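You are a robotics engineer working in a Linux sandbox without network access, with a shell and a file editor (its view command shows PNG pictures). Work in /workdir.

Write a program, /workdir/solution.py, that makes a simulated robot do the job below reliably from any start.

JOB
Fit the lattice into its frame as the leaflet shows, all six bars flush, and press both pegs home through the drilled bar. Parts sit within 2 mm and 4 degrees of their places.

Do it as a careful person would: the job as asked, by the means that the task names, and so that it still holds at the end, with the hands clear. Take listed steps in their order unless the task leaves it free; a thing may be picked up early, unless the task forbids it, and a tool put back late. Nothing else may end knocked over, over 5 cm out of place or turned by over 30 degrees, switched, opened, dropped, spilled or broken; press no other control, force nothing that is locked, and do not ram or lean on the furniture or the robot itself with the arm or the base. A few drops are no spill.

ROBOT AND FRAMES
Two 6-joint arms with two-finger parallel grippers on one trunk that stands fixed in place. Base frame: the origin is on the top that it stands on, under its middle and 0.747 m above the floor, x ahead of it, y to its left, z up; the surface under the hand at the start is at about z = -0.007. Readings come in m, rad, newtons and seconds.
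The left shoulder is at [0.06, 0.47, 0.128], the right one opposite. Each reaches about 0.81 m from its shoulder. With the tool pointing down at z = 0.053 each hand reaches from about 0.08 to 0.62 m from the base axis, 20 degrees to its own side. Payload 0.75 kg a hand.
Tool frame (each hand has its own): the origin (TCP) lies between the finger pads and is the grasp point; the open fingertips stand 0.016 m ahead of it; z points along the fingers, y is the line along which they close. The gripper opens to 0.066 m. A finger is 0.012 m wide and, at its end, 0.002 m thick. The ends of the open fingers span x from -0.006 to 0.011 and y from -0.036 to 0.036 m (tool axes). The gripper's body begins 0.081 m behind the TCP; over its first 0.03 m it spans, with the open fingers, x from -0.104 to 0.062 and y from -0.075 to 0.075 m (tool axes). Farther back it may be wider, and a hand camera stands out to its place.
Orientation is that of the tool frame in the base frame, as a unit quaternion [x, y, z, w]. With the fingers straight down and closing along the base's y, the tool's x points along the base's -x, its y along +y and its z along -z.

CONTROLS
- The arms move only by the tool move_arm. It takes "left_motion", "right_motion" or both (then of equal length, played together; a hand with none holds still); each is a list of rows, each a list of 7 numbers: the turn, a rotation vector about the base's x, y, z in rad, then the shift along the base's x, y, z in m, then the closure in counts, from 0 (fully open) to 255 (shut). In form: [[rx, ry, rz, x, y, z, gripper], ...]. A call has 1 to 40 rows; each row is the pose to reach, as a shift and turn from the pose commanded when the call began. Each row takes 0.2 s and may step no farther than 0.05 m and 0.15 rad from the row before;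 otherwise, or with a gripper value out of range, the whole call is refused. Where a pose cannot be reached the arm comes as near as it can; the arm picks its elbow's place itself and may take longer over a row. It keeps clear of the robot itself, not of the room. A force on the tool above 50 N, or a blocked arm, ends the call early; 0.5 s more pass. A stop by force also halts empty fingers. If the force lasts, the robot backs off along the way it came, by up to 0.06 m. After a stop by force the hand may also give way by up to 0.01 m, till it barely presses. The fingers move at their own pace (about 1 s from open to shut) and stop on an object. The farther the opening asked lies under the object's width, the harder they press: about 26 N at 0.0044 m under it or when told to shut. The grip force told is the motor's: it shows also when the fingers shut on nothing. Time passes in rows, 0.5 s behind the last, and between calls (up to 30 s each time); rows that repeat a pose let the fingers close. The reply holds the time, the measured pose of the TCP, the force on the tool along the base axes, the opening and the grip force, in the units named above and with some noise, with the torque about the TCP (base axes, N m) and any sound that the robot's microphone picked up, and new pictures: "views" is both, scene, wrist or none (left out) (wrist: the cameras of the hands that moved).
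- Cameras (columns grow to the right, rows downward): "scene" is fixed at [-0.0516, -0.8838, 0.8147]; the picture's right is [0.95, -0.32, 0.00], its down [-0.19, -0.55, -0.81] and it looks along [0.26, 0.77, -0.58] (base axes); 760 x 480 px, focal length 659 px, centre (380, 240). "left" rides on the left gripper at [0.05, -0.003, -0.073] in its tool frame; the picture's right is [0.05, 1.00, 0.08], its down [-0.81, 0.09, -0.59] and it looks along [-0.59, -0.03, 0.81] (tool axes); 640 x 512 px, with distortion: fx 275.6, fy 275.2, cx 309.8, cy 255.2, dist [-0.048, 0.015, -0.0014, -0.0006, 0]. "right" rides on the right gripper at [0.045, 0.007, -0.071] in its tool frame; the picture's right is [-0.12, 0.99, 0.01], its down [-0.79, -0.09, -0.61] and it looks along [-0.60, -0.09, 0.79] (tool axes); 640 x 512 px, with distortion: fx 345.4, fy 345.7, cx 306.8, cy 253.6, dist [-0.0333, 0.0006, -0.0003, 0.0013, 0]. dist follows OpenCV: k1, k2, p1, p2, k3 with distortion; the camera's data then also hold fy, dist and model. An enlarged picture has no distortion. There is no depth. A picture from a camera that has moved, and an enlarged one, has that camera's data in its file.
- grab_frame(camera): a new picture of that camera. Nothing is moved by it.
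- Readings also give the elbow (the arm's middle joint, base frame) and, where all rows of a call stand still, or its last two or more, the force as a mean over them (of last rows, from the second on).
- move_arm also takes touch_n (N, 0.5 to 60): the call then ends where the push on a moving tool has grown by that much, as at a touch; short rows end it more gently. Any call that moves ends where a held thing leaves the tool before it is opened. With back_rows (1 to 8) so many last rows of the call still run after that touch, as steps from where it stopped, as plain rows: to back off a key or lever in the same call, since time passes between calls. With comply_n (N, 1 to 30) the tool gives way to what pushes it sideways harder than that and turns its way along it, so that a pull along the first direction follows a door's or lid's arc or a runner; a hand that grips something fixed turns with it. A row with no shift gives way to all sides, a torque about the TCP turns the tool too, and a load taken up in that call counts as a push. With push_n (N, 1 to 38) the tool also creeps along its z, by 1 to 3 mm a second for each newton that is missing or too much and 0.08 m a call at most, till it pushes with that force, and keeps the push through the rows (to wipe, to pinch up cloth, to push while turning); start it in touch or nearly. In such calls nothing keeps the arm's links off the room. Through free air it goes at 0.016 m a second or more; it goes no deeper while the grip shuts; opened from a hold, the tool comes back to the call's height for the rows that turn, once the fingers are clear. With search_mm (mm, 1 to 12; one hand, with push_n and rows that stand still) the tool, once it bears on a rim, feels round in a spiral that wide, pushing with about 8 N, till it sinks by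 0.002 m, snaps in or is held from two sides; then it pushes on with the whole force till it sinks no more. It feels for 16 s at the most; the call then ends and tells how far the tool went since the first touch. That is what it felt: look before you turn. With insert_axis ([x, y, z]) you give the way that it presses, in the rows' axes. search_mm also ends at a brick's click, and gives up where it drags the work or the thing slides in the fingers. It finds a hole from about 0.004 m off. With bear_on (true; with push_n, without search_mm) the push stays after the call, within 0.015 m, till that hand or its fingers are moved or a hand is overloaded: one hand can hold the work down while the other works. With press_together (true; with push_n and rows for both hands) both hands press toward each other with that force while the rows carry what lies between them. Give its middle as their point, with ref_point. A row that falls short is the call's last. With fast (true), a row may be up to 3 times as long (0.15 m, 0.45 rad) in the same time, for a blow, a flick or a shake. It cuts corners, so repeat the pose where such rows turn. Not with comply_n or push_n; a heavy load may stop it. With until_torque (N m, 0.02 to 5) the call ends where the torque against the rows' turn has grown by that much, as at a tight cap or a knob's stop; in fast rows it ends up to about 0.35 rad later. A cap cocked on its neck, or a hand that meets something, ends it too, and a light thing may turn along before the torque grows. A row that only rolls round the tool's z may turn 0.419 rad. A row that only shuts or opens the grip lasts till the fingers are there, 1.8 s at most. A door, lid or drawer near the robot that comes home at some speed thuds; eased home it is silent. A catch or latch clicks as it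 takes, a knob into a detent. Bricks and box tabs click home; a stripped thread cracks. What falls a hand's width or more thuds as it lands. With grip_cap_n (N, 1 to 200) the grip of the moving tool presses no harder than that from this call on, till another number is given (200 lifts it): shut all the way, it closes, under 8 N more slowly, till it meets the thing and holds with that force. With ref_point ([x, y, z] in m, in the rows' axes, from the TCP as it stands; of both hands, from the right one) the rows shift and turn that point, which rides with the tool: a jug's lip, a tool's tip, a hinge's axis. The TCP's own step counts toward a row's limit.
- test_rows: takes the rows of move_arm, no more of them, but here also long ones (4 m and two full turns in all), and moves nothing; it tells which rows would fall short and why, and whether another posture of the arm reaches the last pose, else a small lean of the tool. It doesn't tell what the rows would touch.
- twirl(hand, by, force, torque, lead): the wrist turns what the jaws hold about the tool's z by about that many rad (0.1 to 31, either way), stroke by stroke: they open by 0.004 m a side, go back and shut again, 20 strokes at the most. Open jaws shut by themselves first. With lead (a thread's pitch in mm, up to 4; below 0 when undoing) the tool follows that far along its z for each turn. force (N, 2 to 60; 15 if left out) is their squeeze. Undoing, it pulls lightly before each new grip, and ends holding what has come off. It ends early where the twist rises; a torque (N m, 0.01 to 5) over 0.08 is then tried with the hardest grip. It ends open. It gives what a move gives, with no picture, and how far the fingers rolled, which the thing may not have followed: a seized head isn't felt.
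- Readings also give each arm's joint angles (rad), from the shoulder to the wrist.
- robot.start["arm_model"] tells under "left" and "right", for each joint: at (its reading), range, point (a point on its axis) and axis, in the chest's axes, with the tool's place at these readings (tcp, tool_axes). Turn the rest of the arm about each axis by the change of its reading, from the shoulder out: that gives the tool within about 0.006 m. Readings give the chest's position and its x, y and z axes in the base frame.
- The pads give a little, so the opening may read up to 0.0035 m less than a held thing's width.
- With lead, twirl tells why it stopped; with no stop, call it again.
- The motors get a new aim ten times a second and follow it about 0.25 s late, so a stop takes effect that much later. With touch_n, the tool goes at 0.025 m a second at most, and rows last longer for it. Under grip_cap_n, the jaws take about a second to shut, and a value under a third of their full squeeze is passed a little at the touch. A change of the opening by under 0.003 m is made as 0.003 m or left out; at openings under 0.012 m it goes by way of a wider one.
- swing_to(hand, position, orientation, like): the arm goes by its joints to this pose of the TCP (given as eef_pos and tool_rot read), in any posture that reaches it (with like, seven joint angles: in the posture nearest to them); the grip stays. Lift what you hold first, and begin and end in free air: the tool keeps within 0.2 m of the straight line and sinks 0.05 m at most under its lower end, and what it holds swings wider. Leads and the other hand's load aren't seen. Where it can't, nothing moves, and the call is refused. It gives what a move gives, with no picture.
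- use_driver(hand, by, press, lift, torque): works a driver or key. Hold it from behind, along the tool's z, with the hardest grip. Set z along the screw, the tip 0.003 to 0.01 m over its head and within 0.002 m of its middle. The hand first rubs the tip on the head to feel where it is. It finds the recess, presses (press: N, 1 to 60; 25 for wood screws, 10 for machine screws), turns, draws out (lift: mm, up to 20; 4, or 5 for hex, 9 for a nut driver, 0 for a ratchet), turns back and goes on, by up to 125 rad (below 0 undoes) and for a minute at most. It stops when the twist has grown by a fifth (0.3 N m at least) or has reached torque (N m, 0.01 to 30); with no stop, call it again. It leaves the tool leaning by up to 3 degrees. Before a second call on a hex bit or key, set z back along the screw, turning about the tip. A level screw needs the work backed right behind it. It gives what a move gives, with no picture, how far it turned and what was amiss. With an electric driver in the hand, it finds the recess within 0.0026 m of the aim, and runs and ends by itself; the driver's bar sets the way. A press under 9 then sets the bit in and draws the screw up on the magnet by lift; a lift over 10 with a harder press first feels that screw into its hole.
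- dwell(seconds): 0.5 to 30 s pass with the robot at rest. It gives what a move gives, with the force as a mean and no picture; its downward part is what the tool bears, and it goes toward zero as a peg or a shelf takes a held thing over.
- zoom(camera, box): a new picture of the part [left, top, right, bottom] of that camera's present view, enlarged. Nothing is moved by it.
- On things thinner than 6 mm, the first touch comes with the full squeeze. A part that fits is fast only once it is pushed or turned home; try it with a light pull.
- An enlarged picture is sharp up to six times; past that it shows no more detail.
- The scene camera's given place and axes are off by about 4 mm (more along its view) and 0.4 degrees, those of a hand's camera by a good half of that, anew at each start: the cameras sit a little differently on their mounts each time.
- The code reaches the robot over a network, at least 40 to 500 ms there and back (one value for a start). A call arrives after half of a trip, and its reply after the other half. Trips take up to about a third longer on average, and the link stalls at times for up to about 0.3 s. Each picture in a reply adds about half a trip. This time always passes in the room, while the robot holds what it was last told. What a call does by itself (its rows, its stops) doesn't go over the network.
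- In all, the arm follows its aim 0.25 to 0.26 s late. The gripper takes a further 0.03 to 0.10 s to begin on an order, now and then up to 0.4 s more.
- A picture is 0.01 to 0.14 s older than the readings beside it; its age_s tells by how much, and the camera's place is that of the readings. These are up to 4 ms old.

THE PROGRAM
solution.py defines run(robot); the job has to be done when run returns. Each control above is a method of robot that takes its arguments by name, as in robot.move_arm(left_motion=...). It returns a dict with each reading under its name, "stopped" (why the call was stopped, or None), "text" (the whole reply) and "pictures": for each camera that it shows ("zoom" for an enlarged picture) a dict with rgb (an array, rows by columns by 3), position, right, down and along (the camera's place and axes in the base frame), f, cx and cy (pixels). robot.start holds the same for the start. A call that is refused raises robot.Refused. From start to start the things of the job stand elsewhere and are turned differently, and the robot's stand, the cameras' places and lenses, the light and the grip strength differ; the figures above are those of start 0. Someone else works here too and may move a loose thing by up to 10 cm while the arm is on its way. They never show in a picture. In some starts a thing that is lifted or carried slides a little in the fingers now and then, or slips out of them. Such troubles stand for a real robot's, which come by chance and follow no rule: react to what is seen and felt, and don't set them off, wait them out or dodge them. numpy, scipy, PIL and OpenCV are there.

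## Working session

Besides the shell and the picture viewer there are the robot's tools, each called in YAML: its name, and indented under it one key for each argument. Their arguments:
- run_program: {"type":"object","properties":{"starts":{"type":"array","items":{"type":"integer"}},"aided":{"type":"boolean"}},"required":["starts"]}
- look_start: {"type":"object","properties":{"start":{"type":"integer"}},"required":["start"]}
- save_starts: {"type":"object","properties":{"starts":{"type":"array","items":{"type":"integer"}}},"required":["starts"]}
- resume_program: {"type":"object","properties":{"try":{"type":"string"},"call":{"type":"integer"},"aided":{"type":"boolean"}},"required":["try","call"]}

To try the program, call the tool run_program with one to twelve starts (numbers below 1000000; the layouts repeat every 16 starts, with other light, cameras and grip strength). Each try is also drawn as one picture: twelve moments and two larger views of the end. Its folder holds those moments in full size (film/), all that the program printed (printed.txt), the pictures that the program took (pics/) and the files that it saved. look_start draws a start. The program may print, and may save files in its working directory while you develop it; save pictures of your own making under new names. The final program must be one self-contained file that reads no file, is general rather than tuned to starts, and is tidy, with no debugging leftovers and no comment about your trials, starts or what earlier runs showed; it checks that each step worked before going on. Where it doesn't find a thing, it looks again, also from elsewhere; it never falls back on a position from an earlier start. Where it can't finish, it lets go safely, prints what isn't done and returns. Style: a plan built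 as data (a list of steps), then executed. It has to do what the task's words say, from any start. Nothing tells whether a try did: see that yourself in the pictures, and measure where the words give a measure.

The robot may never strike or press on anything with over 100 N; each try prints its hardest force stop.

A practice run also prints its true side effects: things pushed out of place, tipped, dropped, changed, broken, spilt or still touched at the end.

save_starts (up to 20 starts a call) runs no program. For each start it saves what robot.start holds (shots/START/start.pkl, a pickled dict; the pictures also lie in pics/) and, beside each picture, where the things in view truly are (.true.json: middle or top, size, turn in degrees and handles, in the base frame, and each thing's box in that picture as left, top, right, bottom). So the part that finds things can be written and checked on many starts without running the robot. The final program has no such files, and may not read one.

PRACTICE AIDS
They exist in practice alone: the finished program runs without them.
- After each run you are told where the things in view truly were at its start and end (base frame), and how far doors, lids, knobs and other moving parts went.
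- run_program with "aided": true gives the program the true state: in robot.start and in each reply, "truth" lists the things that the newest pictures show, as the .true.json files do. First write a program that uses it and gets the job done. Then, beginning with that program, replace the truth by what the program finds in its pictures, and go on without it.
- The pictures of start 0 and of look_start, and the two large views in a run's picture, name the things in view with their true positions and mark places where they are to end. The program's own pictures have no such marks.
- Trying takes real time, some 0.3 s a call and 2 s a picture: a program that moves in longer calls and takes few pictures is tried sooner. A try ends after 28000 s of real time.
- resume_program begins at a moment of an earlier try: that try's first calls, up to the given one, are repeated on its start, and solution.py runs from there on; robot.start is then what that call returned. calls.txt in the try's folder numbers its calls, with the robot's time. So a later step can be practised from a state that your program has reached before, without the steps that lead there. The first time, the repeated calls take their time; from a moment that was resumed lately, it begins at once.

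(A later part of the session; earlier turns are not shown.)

View /workdir/v/scene0.png

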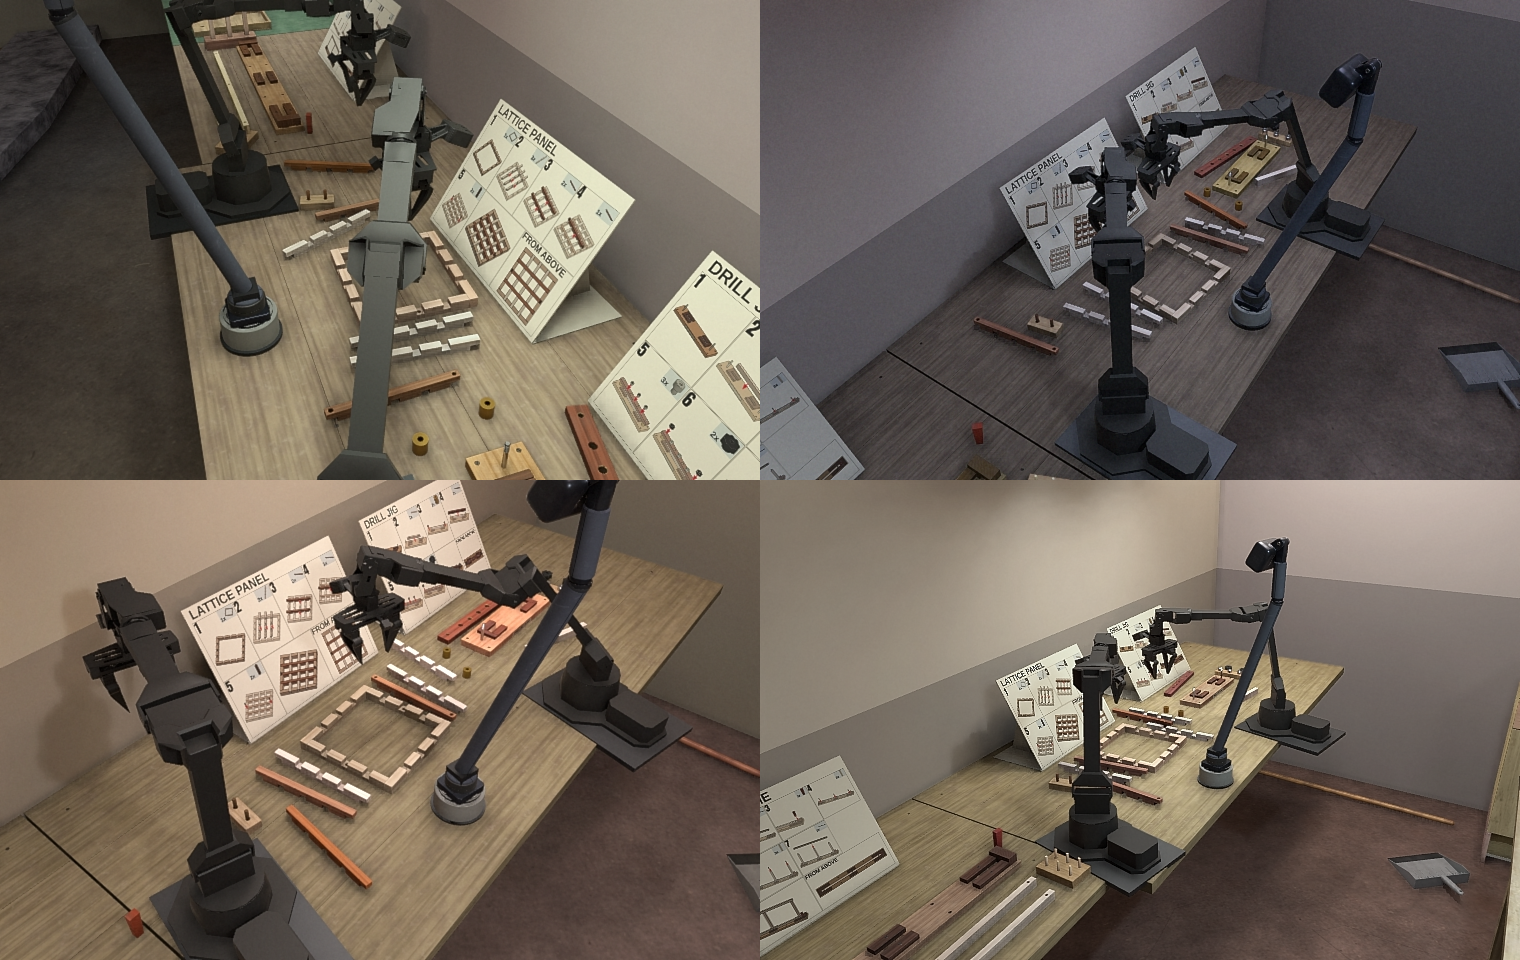

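View /workdir/v/scene1.png

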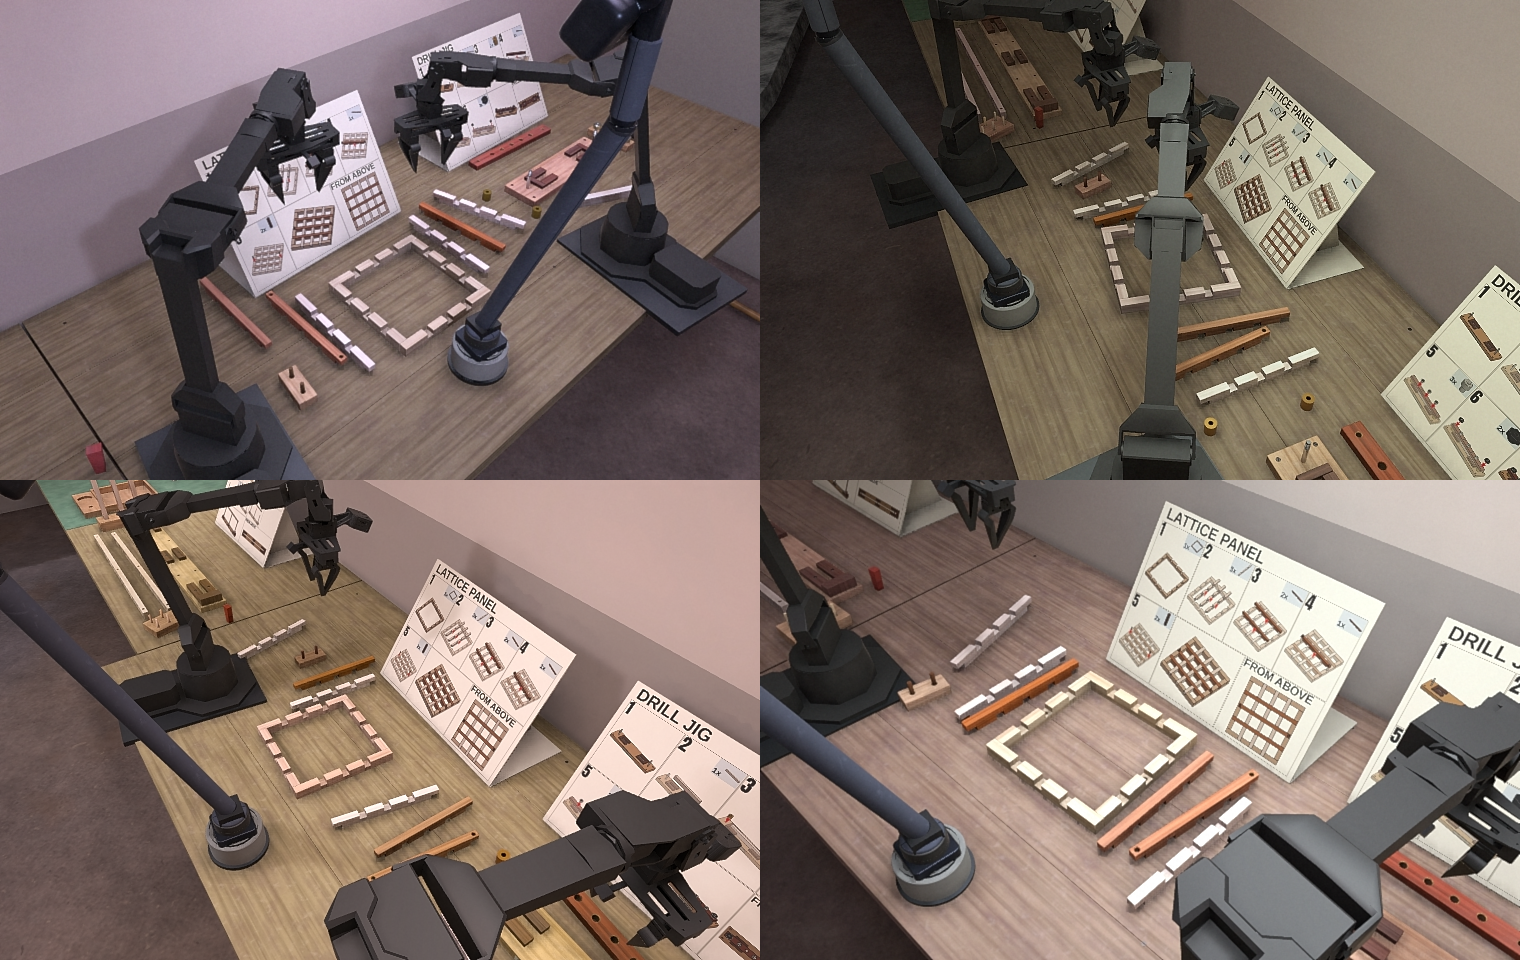

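View /workdir/v/scene2.png

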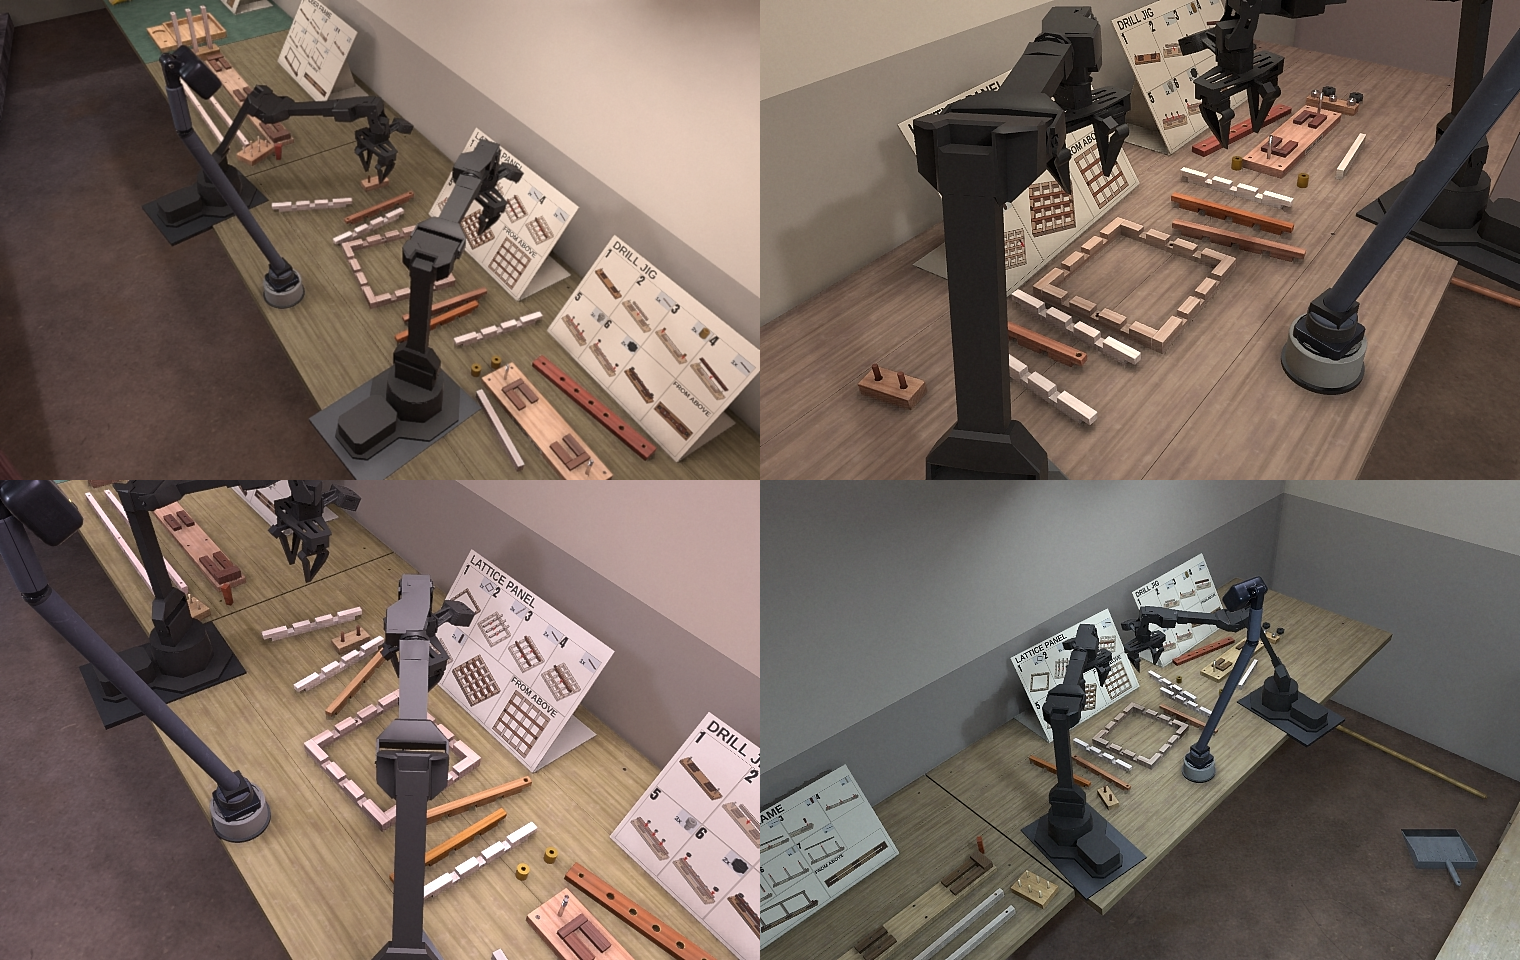

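View /workdir/v/scene3.png

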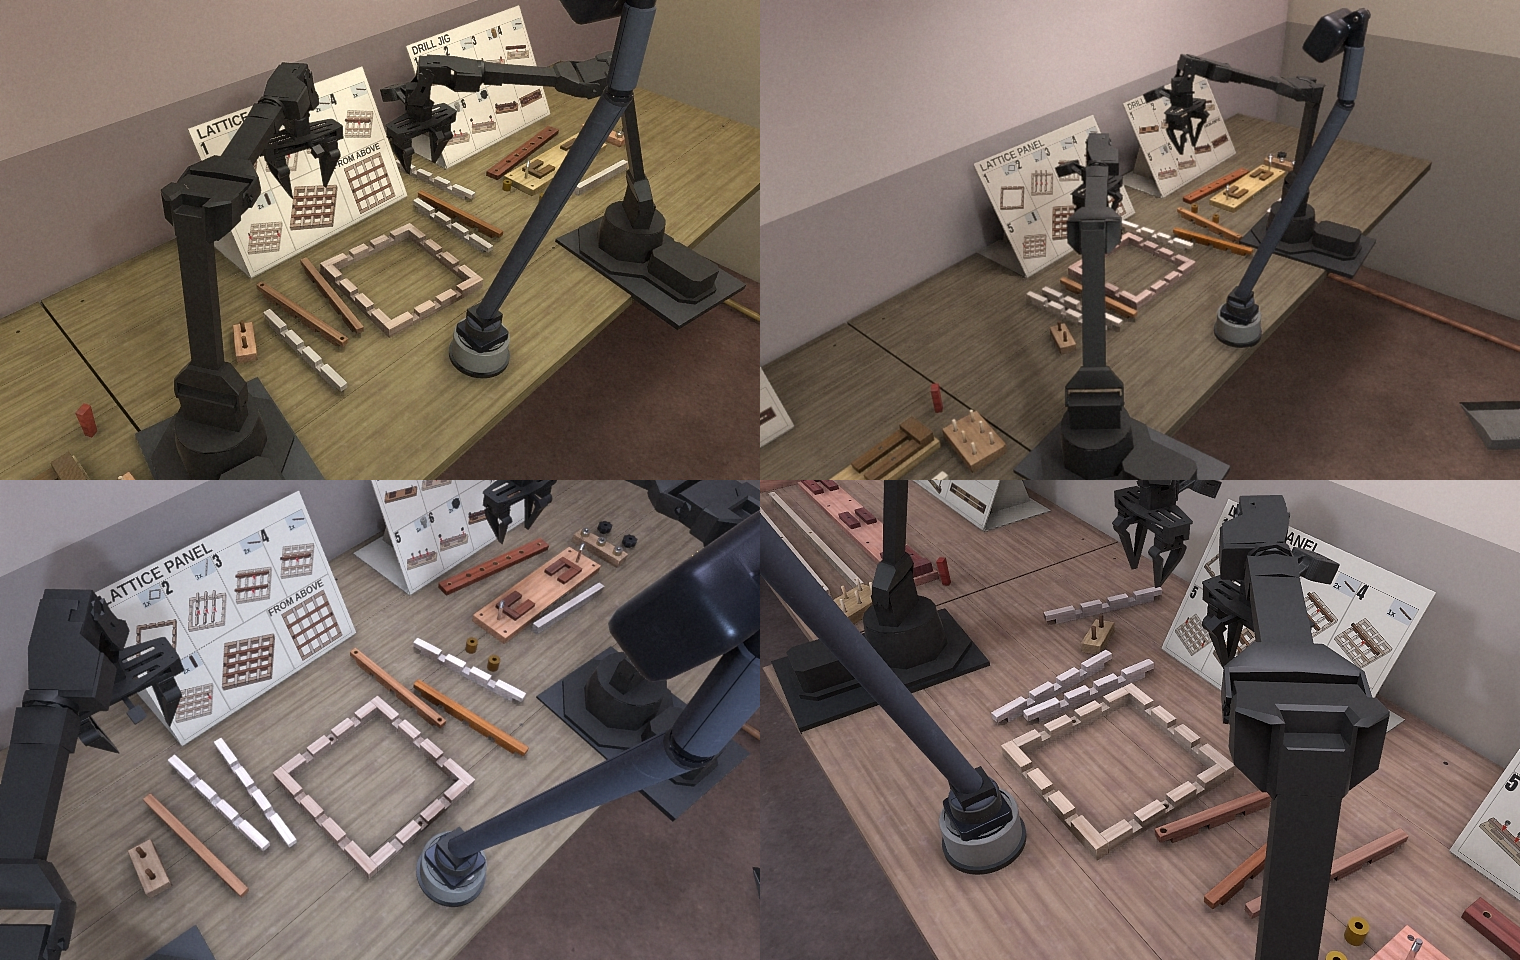

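```bash
cd /workdir; cat > solution.py <<'EOF'
import numpy as np
def run(robot):
    print([a for a in dir(robot) if not a.startswith('_')])
    print(robot.start.get('truth'))
    for box in ([340,15,640,305],[370,40,500,170],[460,70,620,210],[340,110,480,240],[440,160,580,300],[210,180,450,350],[330,260,510,440],[130,100,330,260],[130,185,195,235],[220,220,320,320],[340,190,440,300]):
        r=robot.zoom(camera='scene',box=box)
        p=r['pictures']['zoom']
        print({k:(v if k!='rgb' else v.shape) for k,v in p.items()})
    print(r.keys(), r['text'])
    r=robot.zoom(camera='left',box=[0,0,320,256])
    p=r['pictures']['zoom']
    print({k:(v if k!='rgb' else v.shape) for k,v in p.items()})
    r=robot.zoom(camera='left',box=[0,0,640,512])
    p=r['pictures']['zoom']
    print({k:(v if k!='rgb' else v.shape) for k,v in p.items()})
    r=robot.grab_frame(camera='left')
    p=r['pictures']['left']
    print({k:(v if k!='rgb' else v.shape) for k,v in p.items()})
    print(r.keys(), r['text'])
EOF
```

```text
(no output)
```

run_program:
  starts: [7]
  aided: true

```text
start 7: the program ran to its end; ended at 4 s after 14 calls; force stops 0; side effects: none; picture: runs/002_start7/film.png
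truly, at the start (base frame, m): lattice frame middle [0.317, 0.042, 0.007], turned -82.0 degrees; pale lattice bar middle [0.356, 0.414, 0.007], turned 22.0 degrees; pale lattice bar middle [0.301, 0.257, 0.007], turned 6.0 degrees; pale lattice bar middle [0.295, -0.219, 0.007], turned -176.0 degrees; brown lattice bar middle [0.32, -0.118, 0.007], turned 5.0 degrees; drilled lattice bar middle [0.346, -0.176, 0.007], turned -3.0 degrees; brown lattice bar middle [0.297, 0.219, 0.007], turned -177.0 degrees; dark peg middle [0.145, 0.344, 0.024], turned -48.0 degrees; dark peg middle [0.187, 0.341, 0.024], turned 171.0 degrees; guide bar middle [0.507, -0.47, 0.003], turned -86.0 degrees; brass spacer middle [0.375, -0.306, 0.006], turned -113.0 degrees; short rail blank middle [0.262, -0.575, 0.006], turned -51.0 degrees; drill jig leaflet middle [0.668, -0.511, 0.132], turned -83.0 degrees; peg block middle [0.166, 0.343, 0.006], turned -4.0 degrees; bush block middle [0.412, -0.768, 0.005], turned 7.0 degrees
truly, at the end (base frame, m): lattice frame middle [0.317, 0.042, 0.007], turned -82.0 degrees; pale lattice bar middle [0.356, 0.414, 0.007], turned 22.0 degrees; pale lattice bar middle [0.301, 0.257, 0.007], turned 6.0 degrees; pale lattice bar middle [0.295, -0.219, 0.007], turned -176.0 degrees; brown lattice bar middle [0.32, -0.118, 0.007], turned 5.0 degrees; drilled lattice bar middle [0.346, -0.176, 0.007], turned -3.0 degrees; brown lattice bar middle [0.297, 0.219, 0.007], turned -177.0 degrees; dark peg middle [0.145, 0.344, 0.024], turned -48.0 degrees; dark peg middle [0.187, 0.341, 0.024], turned 171.0 degrees; guide bar middle [0.507, -0.47, 0.003], turned -86.0 degrees; brass spacer middle [0.375, -0.306, 0.006], turned -113.0 degrees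; short rail blank middle [0.262, -0.575, 0.006], turned -51.0 degrees; drill jig leaflet middle [0.668, -0.511, 0.132], turned -83.0 degrees; peg block middle [0.166, 0.343, 0.006], turned -4.0 degrees; bush block middle [0.412, -0.768, 0.005], turned 7.0 degrees
 -0.7117]), 'along': array([ 0.4649,  0.5389, -0.7024]), 'f': 1861.8, 'cx': 521.2, 'cy': 169.4, 'age_s': 0.104, 'rgb': (480, 760, 3)}
{'position': array([-0.1222, -0.5734,  0.8092]), 'right': array([ 0.7572, -0.6532,  0.    ]), 'down': array([-0.4588, -0.5319, -0.7117]), 'along': array([ 0.4649,  0.5389, -0.7024]), 'f': 1758.4, 'cx': 273.3, 'cy': -53.3, 'age_s': 0.13, 'rgb': (480, 760, 3)}
{'position': array([-0.1222, -0.5734,  0.8092]), 'right': array([ 0.7572, -0.6532,  0.    ]), 'down': array([-0.4588, -0.5319, -0.7117]), 'along': array([ 0.4649,  0.5389, -0.7024]), 'f': 1978.2, 'cx': 830.0, 'cy': 420.0, 'age_s': 0.133, 'rgb': (480, 760, 3)}
{'position': array([-0.1222, -0.5734,  0.8092]), 'right': array([ 0.7572, -0.6532,  0.    ]), 'down': array([-0.4588, -0.5319, -0.7117]), 'along': array([ 0.4649,  0.5389, -0.7024]), 'f': 6330.2, 'cx': 2468.0, 'cy': 528.0, 'age_s': 0.102, 'rgb': (480, 760, 3)}
{'position': array([-0.1222, -0.5734,  0.8092]), 'right': array([ 0.7572, -0.6532,  0.    ]), 'down': array([-0.4588, -0.5319, -0.7117]), 'along': array([ 0.4649,  0.5389, -0.7024]), 'f': 3165.1, 'cx': 908.0, 'cy': 96.0, 'age_s': 0.105, 'rgb': (480, 760, 3)}
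{'position': array([-0.1222, -0.5734,  0.8092]), 'right': array([ 0.7572, -0.6532,  0.    ]), 'down': array([-0.4588, -0.5319, -0.7117]), 'along': array([ 0.4649,  0.5389, -0.7024]), 'f': 2877.4, 'cx': 336.4, 'cy': 218.2, 'age_s': 0.108, 'rgb': (480, 760, 3)}
dict_keys(['stopped', 'text', '4.36 times; it has an f, cx and cy of its own', 'truth', 'pictures']) 4.36 times; it has an f, cx and cy of its own
{'position': array([0.2547, 0.2822, 0.3761]), 'right': array([-0.0319,  0.9988,  0.0387]), 'down': array([0.866 , 0.0083, 0.5   ]), 'along': array([ 0.499 ,  0.0495, -0.8651]), 'f': 672.0, 'cx': 648.5, 'cy': 487.4, 'age_s': 0.123, 'rgb': (512, 640, 3)}
{'position': array([0.2547, 0.2822, 0.3761]), 'right': array([-0.0319,  0.9988,  0.0387]), 'down': array([0.866 , 0.0083, 0.5   ]), 'along': array([ 0.499 ,  0.0495, -0.8651]), 'f': 331.8, 'cx': 323.5, 'cy': 242.3, 'age_s': 0.116, 'rgb': (512, 640, 3)}
{'position': array([0.2547, 0.2822, 0.3761]), 'right': array([-0.0319,  0.9988,  0.0387]), 'down': array([0.866 , 0.0083, 0.5   ]), 'along': array([ 0.499 ,  0.0495, -0.8651]), 'f': 349.6, 'cx': 324.7, 'cy': 243.6, 'fy': 350.2, 'dist': array([ 0.0106, -0.0271,  0.0001, -0.0013,  0.    ]), 'model': 'radial', 'age_s': 0.119, 'rgb': (512, 640, 3)}
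dict_keys(['stopped', 'text', 'taken', 'truth', 'pictures']) taken
```

```bash
cd /workdir; ls -R runs; head -c 1200 runs/002_start7/printed.txt; cat runs/002_start7/calls.txt; python3 -c "
from PIL import Image
import glob
fs=sorted(glob.glob('runs/002_start7/pics/*zoom*.png'))
print(fs)
for k in range(3):
    M=Image.new('RGB',(1520,960))
    for j in range(4):
        M.paste(Image.open(fs[4*k+j]),(760*(j%2),480*(j//2)))
    M.save(f'v/z{k}.png')
"
```

```text
runs:
002_start7

runs/002_start7:
calls.txt
film
film.png
pics
printed.txt
solution.py

runs/002_start7/film:
00_0s.png
01_0s.png
02_0s.png
03_0s.png
04_0s.png
05_0s.png
06_4s.png
07_4s.png
08_4s.png
09_4s.png
10_4s.png
11_4s.png

runs/002_start7/pics:
000_left.json
000_left.png
000_right.json
000_right.png
000_scene.json
000_scene.png
001_zoom.json
001_zoom.png
002_zoom.json
002_zoom.png
003_zoom.json
003_zoom.png
004_zoom.json
004_zoom.png
005_zoom.json
005_zoom.png
006_zoom.json
006_zoom.png
007_zoom.json
007_zoom.png
008_zoom.json
008_zoom.png
009_zoom.json
009_zoom.png
010_zoom.json
010_zoom.png
011_zoom.json
011_zoom.png
012_zoom.json
012_zoom.png
013_zoom.json
013_zoom.png
014_left.json
014_left.png
['Refused', 'start']
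[{'name': 'lattice frame', 'centre': [0.317, 0.042, 0.007], 'size': [0.248, 0.248, 0.024], 'yaw': -82.0, 'tilt': 0, 'foot_top_z': [-0.005, 0.019]}, {'name': 'pale lattice bar', 'centre': [0.356, 0.414, 0.007], 'size': [0.248, 0.016, 0.024], 'yaw': 22.0, 'tilt': 0, 'foot_top_z': [-0.005, 0.019]}, {'name': 'pale lattice bar', 'centre': [0.301, 0.257, 0.007], 'size': [0.248, 0.016, 0.024], 'yaw': 6.0, 'tilt': 0, 'foot_top_z': [-0.005, 0.019]}, {'name': 'pale lattice bar', 'centre': [0.295, -0.219, 0.007], 'size': [0.248, 0.016, 0.024], 'yaw': -176.0, 'tilt': 0, 'foot_top_z': [-0.005, 0.019]}, {'name': 'brown lattice bar', 'centre': [0.32, -0.118, 0.007], 'size': [0.248, 0.016, 0.024], 'yaw': 5.0, 'tilt': 0, 'foot_top_z': [-0.005, 0.019]}, {'name': 'drilled lattice bar', 'centre': [0.346, -0.176, 0.007], 'size': [0.248, 0.016, 0.024], 'yaw': -3.0, 'tilt': 0, 'foot_top_z': [-0.005, 0.019]}, {'name': 'brown lattice bar', 'centre': [0.297, 0.219, 0.007], 'size': [0.248, 0.016, 0.024], 'yaw': -177.0, 'tilt': 0, 'foot_top_z': [-0.005, 0.019]}, {'name': 'dark peg', 'centre': [0.145, 0.344, 0.024], 'size': [0.008, 0.008, 0.036], 'yaw': -48.0, 'tilt': 0, 'foot_top_z': [0.01 0.1 s zoom
2 0.4 s zoom
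3 0.7 s zoom
4 0.9 s zoom
5 1.2 s zoom
6 1.5 s zoom
7 1.7 s zoom
8 2.0 s zoom
9 2.3 s zoom
10 2.5 s zoom
11 2.8 s zoom
12 3.1 s zoom
13 3.3 s zoom
14 3.6 s grab_frame
['runs/002_start7/pics/001_zoom.png', 'runs/002_start7/pics/002_zoom.png', 'runs/002_start7/pics/003_zoom.png', 'runs/002_start7/pics/004_zoom.png', 'runs/002_start7/pics/005_zoom.png', 'runs/002_start7/pics/006_zoom.png', 'runs/002_start7/pics/007_zoom.png', 'runs/002_start7/pics/008_zoom.png', 'runs/002_start7/pics/009_zoom.png', 'runs/002_start7/pics/010_zoom.png', 'runs/002_start7/pics/011_zoom.png', 'runs/002_start7/pics/012_zoom.png', 'runs/002_start7/pics/013_zoom.png']
```

View /workdir/v/z0.png

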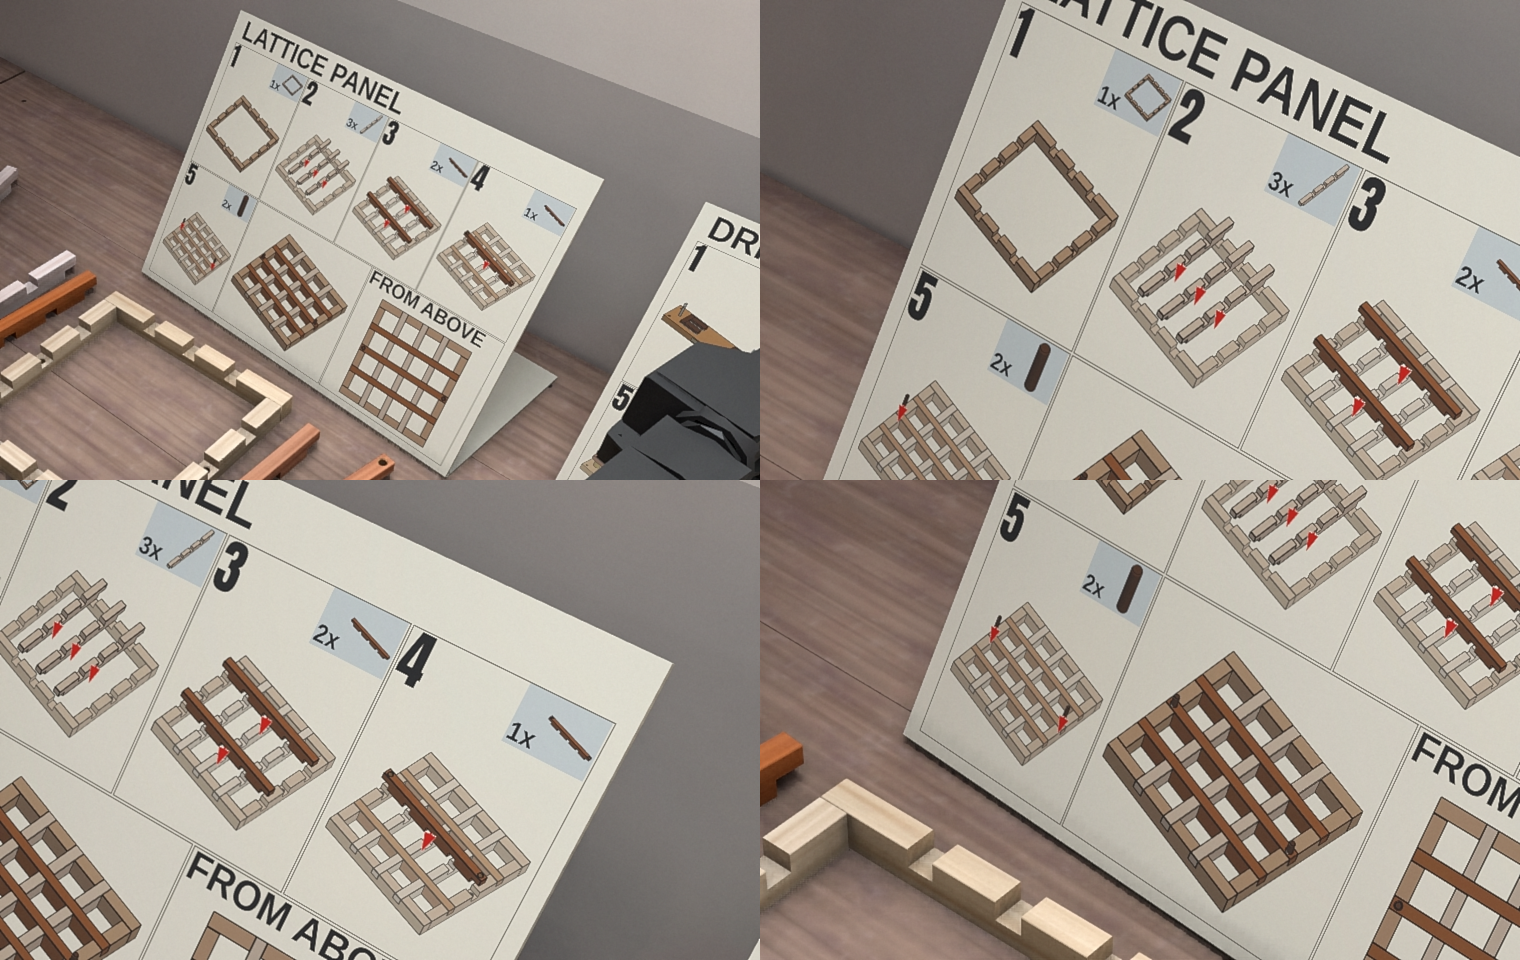

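View /workdir/v/z1.png

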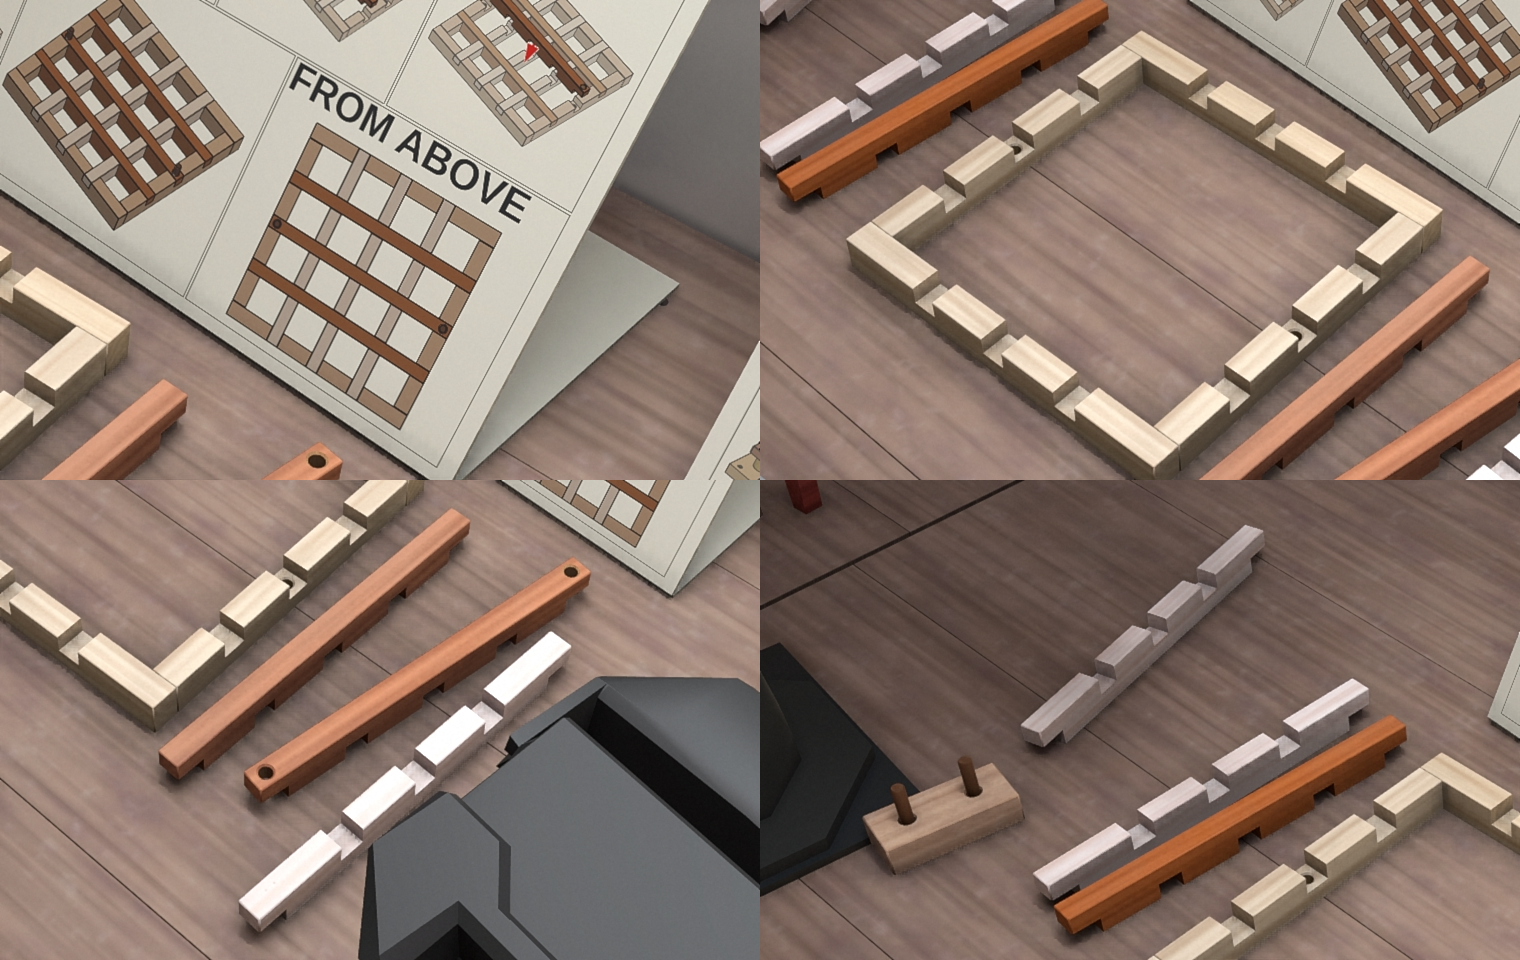

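View /workdir/v/z2.png

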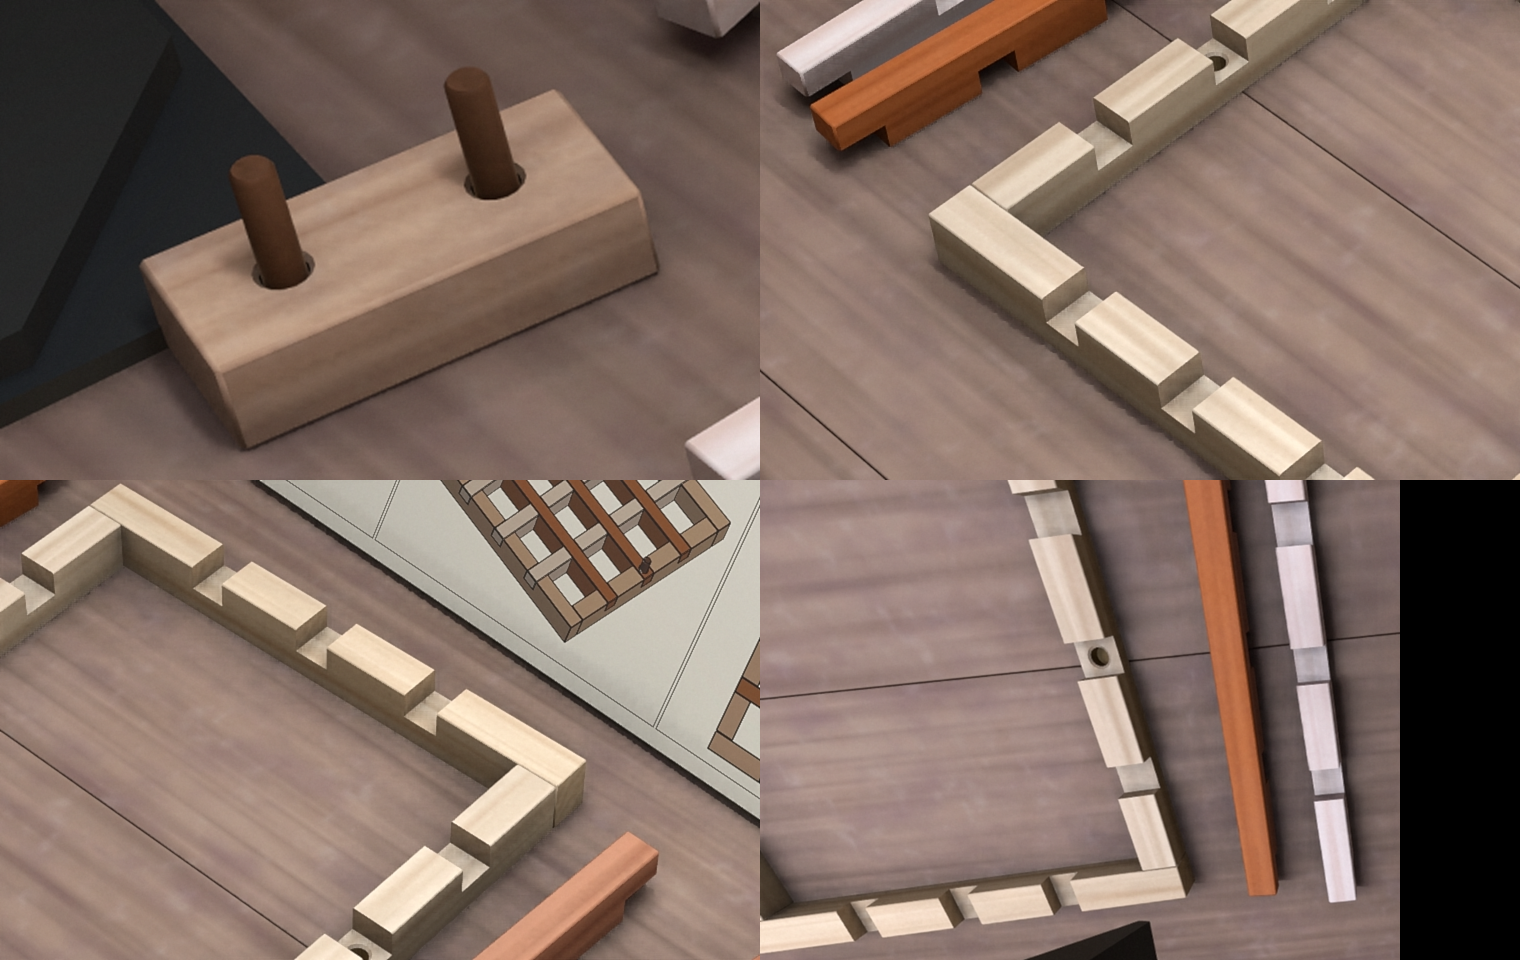

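save_starts:
  starts: [16,17,18,19,20,21,22,23,24,25,26,27,28,29,30,31,32,38,54,70]

```text
shots/16: start.pkl, pics/000_scene.true.json, pics/000_right.true.json, pics/000_left.true.json
shots/17: start.pkl, pics/000_scene.true.json, pics/000_right.true.json, pics/000_left.true.json
shots/18: start.pkl, pics/000_scene.true.json, pics/000_right.true.json, pics/000_left.true.json
shots/19: start.pkl, pics/000_scene.true.json, pics/000_right.true.json, pics/000_left.true.json
shots/20: start.pkl, pics/000_scene.true.json, pics/000_right.true.json, pics/000_left.true.json
shots/21: start.pkl, pics/000_scene.true.json, pics/000_right.true.json, pics/000_left.true.json
shots/22: start.pkl, pics/000_scene.true.json, pics/000_right.true.json, pics/000_left.true.json
shots/23: start.pkl, pics/000_scene.true.json, pics/000_right.true.json, pics/000_left.true.json
shots/24: start.pkl, pics/000_scene.true.json, pics/000_right.true.json, pics/000_left.true.json
shots/25: start.pkl, pics/000_scene.true.json, pics/000_right.true.json, pics/000_left.true.json
shots/26: start.pkl, pics/000_scene.true.json, pics/000_right.true.json, pics/000_left.true.json
shots/27: start.pkl, pics/000_scene.true.json, pics/000_right.true.json, pics/000_left.true.json
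shots/28: start.pkl, pics/000_scene.true.json, pics/000_right.true.json, pics/000_left.true.json
shots/29: start.pkl, pics/000_scene.true.json, pics/000_right.true.json, pics/000_left.true.json
shots/30: start.pkl, pics/000_scene.true.json, pics/000_right.true.json, pics/000_left.true.json
shots/31: start.pkl, pics/000_scene.true.json, pics/000_right.true.json, pics/000_left.true.json
shots/32: start.pkl, pics/000_scene.true.json, pics/000_right.true.json, pics/000_left.true.json
shots/38: start.pkl, pics/000_scene.true.json, pics/000_right.true.json, pics/000_left.true.json
shots/54: start.pkl, pics/000_scene.true.json, pics/000_right.true.json, pics/000_left.true.json
shots/70: start.pkl, pics/000_scene.true.json, pics/000_right.true.json, pics/000_left.true.json
```

```bash
cd /workdir; pip list 2>/dev/null | head -40; free -g; python3 -c "
import json,pickle
for i in [0,16,32,6,22,38,54,70]:
    T={}
    s=pickle.load(open(f'shots/{i}/start.pkl','rb'))
    print('---',i,s['left_eef_pos'],s['right_eef_pos'],s['pictures']['scene']['position'],[s['pictures'][c]['f'] for c in ['scene','left','right']])
    for c in ['scene','left','right']:
        for t in json.load(open(f'shots/{i}/pics/000_{c}.true.json'))['things']:
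            T[(t['name'],tuple(t['centre']))]=t
    print('; '.join(f\"{t['name'][:9]} {t['centre']} {t['size'][0]} {t['yaw']}\" for t in T.values() if 'lattice' in t['name'] or 'peg b' in t['name']))
"
```

```text
               total        used        free      shared  buff/cache   available
Mem:               3           0           3           0           0           3
Swap:              0           0           0
--- 0 [0.3222, 0.4026, 0.2416] [0.2856, 0.0158, 0.2038] [-0.0516 -0.8838  0.8147] [659.4, 275.6, 345.4]
lattice f [0.301, 0.055, 0.004] 0.226 -91.0; pale latt [0.205, 0.239, 0.004] 0.226 23.0; pale latt [0.256, -0.146, 0.004] 0.226 175.0; pale latt [0.269, -0.096, 0.004] 0.226 -1.0; brown lat [0.307, 0.315, 0.004] 0.226 4.0; drilled l [0.189, -0.224, 0.004] 0.226 2.0; brown lat [0.282, 0.52, 0.004] 0.226 -24.0; peg block [0.213, 0.372, 0.002] 0.077 -14.0; lattice l [0.542, 0.03, 0.124] 0.418 -87.0
--- 16 [0.3099, 0.3297, 0.2564] [0.3942, -0.4694, 0.2017] [-0.0367 -0.5638  0.9183] [533.0, 298.8, 327.3]
lattice f [0.301, 0.055, 0.004] 0.226 -91.0; pale latt [0.205, 0.239, 0.004] 0.226 23.0; pale latt [0.256, -0.146, 0.004] 0.226 175.0; pale latt [0.269, -0.096, 0.004] 0.226 -1.0; brown lat [0.307, 0.315, 0.004] 0.226 4.0; drilled l [0.189, -0.224, 0.004] 0.226 2.0; brown lat [0.282, 0.52, 0.004] 0.226 -24.0; peg block [0.213, 0.372, 0.002] 0.077 -14.0; lattice l [0.542, 0.03, 0.124] 0.418 -87.0
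--- 32 [0.3749, 0.4533, 0.303] [0.3941, -0.4695, 0.2017] [-0.1891 -0.45    0.9339] [537.8, 313.9, 293.1]
lattice f [0.301, 0.055, 0.004] 0.226 -91.0; pale latt [0.205, 0.239, 0.004] 0.226 23.0; pale latt [0.256, -0.146, 0.004] 0.226 175.0; pale latt [0.269, -0.096, 0.004] 0.226 -1.0; brown lat [0.307, 0.315, 0.004] 0.226 4.0; drilled l [0.189, -0.224, 0.004] 0.226 2.0; brown lat [0.282, 0.52, 0.004] 0.226 -24.0; peg block [0.213, 0.372, 0.002] 0.077 -14.0
--- 6 [0.3172, 0.3449, 0.2809] [0.394, -0.4693, 0.2015] [-0.0219 -0.6552  0.8492] [555.9, 275.9, 320.1]
lattice f [0.234, 0.168, 0.003] 0.219 -176.0; pale latt [0.319, 0.313, 0.003] 0.219 4.0; pale latt [0.257, 0.59, 0.003] 0.219 20.0; pale latt [0.277, -0.05, 0.003] 0.219 176.0; brown lat [0.321, -0.124, 0.003] 0.219 8.0; drilled l [0.287, -0.183, 0.003] 0.219 -180.0; brown lat [0.349, 0.379, 0.003] 0.219 4.0; peg block [0.317, 0.469, 0.002] 0.074 4.0
--- 22 [0.2886, 0.3798, 0.2907] [0.3938, -0.4694, 0.2011] [-0.5006 -0.7607  0.9759] [659.4, 268.0, 345.4]
lattice f [0.234, 0.168, 0.003] 0.219 -176.0; pale latt [0.319, 0.313, 0.003] 0.219 4.0; pale latt [0.257, 0.59, 0.003] 0.219 20.0; pale latt [0.277, -0.05, 0.003] 0.219 176.0; brown lat [0.321, -0.124, 0.003] 0.219 8.0; drilled l [0.287, -0.183, 0.003] 0.219 -180.0; brown lat [0.349, 0.379, 0.003] 0.219 4.0; peg block [0.317, 0.469, 0.002] 0.074 4.0
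--- 38 [0.3374, 0.4303, 0.3244] [0.3941, -0.4693, 0.2014] [ 0.0468 -0.5737  0.9488] [550.2, 300.1, 348.3]
lattice f [0.234, 0.168, 0.003] 0.219 -176.0; pale latt [0.319, 0.313, 0.003] 0.219 4.0; pale latt [0.257, 0.59, 0.003] 0.219 20.0; pale latt [0.277, -0.05, 0.003] 0.219 176.0; brown lat [0.321, -0.124, 0.003] 0.219 8.0; drilled l [0.287, -0.183, 0.003] 0.219 -180.0; brown lat [0.349, 0.379, 0.003] 0.219 4.0; peg block [0.317, 0.469, 0.002] 0.074 4.0
--- 54 [0.3705, 0.4543, 0.2595] [0.3939, -0.4694, 0.2011] [-0.0789 -0.5442  0.9293] [564.0, 303.4, 325.6]
lattice f [0.234, 0.168, 0.003] 0.219 -176.0; pale latt [0.319, 0.313, 0.003] 0.219 4.0; pale latt [0.257, 0.59, 0.003] 0.219 20.0; pale latt [0.277, -0.05, 0.003] 0.219 176.0; brown lat [0.321, -0.124, 0.003] 0.219 8.0; drilled l [0.287, -0.183, 0.003] 0.219 -180.0; brown lat [0.349, 0.379, 0.003] 0.219 4.0; peg block [0.317, 0.469, 0.002] 0.074 4.0
--- 70 [0.3357, 0.4239, 0.2818] [0.3939, -0.4694, 0.201] [ 0.0359 -0.4804  1.0149] [534.3, 280.3, 278.7]
lattice f [0.234, 0.168, 0.003] 0.219 -176.0; pale latt [0.319, 0.313, 0.003] 0.219 4.0; pale latt [0.257, 0.59, 0.003] 0.219 20.0; pale latt [0.277, -0.05, 0.003] 0.219 176.0; brown lat [0.321, -0.124, 0.003] 0.219 8.0; drilled l [0.287, -0.183, 0.003] 0.219 -180.0; brown lat [0.349, 0.379, 0.003] 0.219 4.0; peg block [0.317, 0.469, 0.002] 0.074 4.0
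```

```bash
cd /workdir; mkdir -p dev; cat > dev/log.py <<'EOF'
import pickle, numpy as np
class Logged:
    def __init__(self, robot):
        self._r = robot; self.start = robot.start; self.Refused = robot.Refused
        self.log = [('start', {}, self._strip(robot.start))]
    def _strip(self, r):
        o = {k: v for k, v in r.items() if k != 'pictures'}
        o['pictures'] = {c: {k: v for k, v in p.items() if k != 'rgb'} for c, p in r.get('pictures', {}).items()}
        return o
    def note(self, tag, **kw):
        self.log.append(('note', dict(tag=tag, **kw), {}))
    def save(self):
        pickle.dump(self.log, open('log.pkl', 'wb'))
    def __getattr__(self, name):
        f = getattr(self._r, name)
        def g(**kw):
            try:
                r = f(**kw)
            except self.Refused as e:
                self.log.append((name, kw, {'refused': str(e)})); raise
            self.log.append((name, kw, self._strip(r)))
            return r
        return g
EOF
cat > dev/exp1.py <<'EOF'
from scipy.spatial.transform import Rotation as Ro
DOWN=np.diag([-1.,1,-1])
def ori(yaw,pitch=0): return Ro.from_euler('z',yaw,degrees=True).as_matrix()@Ro.from_euler('y',pitch,degrees=True).as_matrix()@DOWN
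class A:
    def __init__(s,r,h): s.r=r;s.h=h;s.g=0
    def swing(s,p,R):
        o=s.r.swing_to(hand=s.h,position=list(map(float,p)),orientation=Ro.from_matrix(R).as_quat().tolist()); s.p=np.array(p,float);s.R=R; return o
    def go(s,p,R=None,step=0.03,hold=1,**kw):
        R=s.R if R is None else R
        d=np.array(p)-s.p; w=Ro.from_matrix(R@s.R.T).as_rotvec()
        n=max(1,int(np.ceil(max(np.linalg.norm(d)/step,np.linalg.norm(w)/0.12))))
        rows=[[*(w*i/n),*(d*i/n),s.g] for i in list(range(1,n+1))+[n]*hold]
        o=s.r.move_arm(**{s.h+'_motion':np.array(rows).tolist()},**kw); s.p=np.array(p,float);s.R=R
        if o['stopped']: print('STOP',o['text'])
        return o
def run(robot):
    r=Logged(robot)
    try:
        a=A(r,'left')
        o=a.swing([0.30,0.10,0.15],ori(0)); print(o['text'])
        print(r.dwell(seconds=2)['text'])
        o=a.go([0.30,0.06,0.07]); print(o['text'])
        print(r.test_rows(left_motion=[[0,0,0,0,-0.1*i,0,0] for i in range(1,4)]))
        for ax in range(3):
            r.note('stair',ax=ax)
            for sg,n in ((1,12),(-1,24),(1,12)):
                for i in range(n):
                    d=np.zeros(3); d[ax]=0.001*sg
                    a.go(a.p+d,hold=0)
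        for ax in range(3):
            r.note('stairR',ax=ax)
            for sg,n in ((1,8),(-1,16),(1,8)):
                for i in range(n):
                    d=np.zeros(3); d[ax]=0.006*sg
                    a.go(a.p,Ro.from_rotvec(d).as_matrix()@a.R,hold=0)
        r.note('views')
        for p,yaw,pitch in [([0.28,0.06,0.16],0,25),([0.25,0.06,0.16],0,0),([0.3,0.1,0.16],-60,25),([0.31,0.12,0.16],-82,0),([0.317,0.042,0.08],-82,0),([0.317,0.042,0.045],-82,0),([0.317,0.042,0.08],8,0),([0.317,0.042,0.045],8,0),([0.317,0.042,0.1],98,0),([0.317,0.042,0.1],8,0),([0.317,0.042,0.1],-82,0),([0.34,0.042,0.12],-172,0),([0.3,0.2,0.2],-90,10),([0.3,0.3,0.25],-45,30)]:
            a.go(p,ori(yaw,pitch),hold=2,views='both')
    finally:
        r.save()
EOF
cat dev/log.py dev/exp1.py > solution.py
```

```text
(no output)
```

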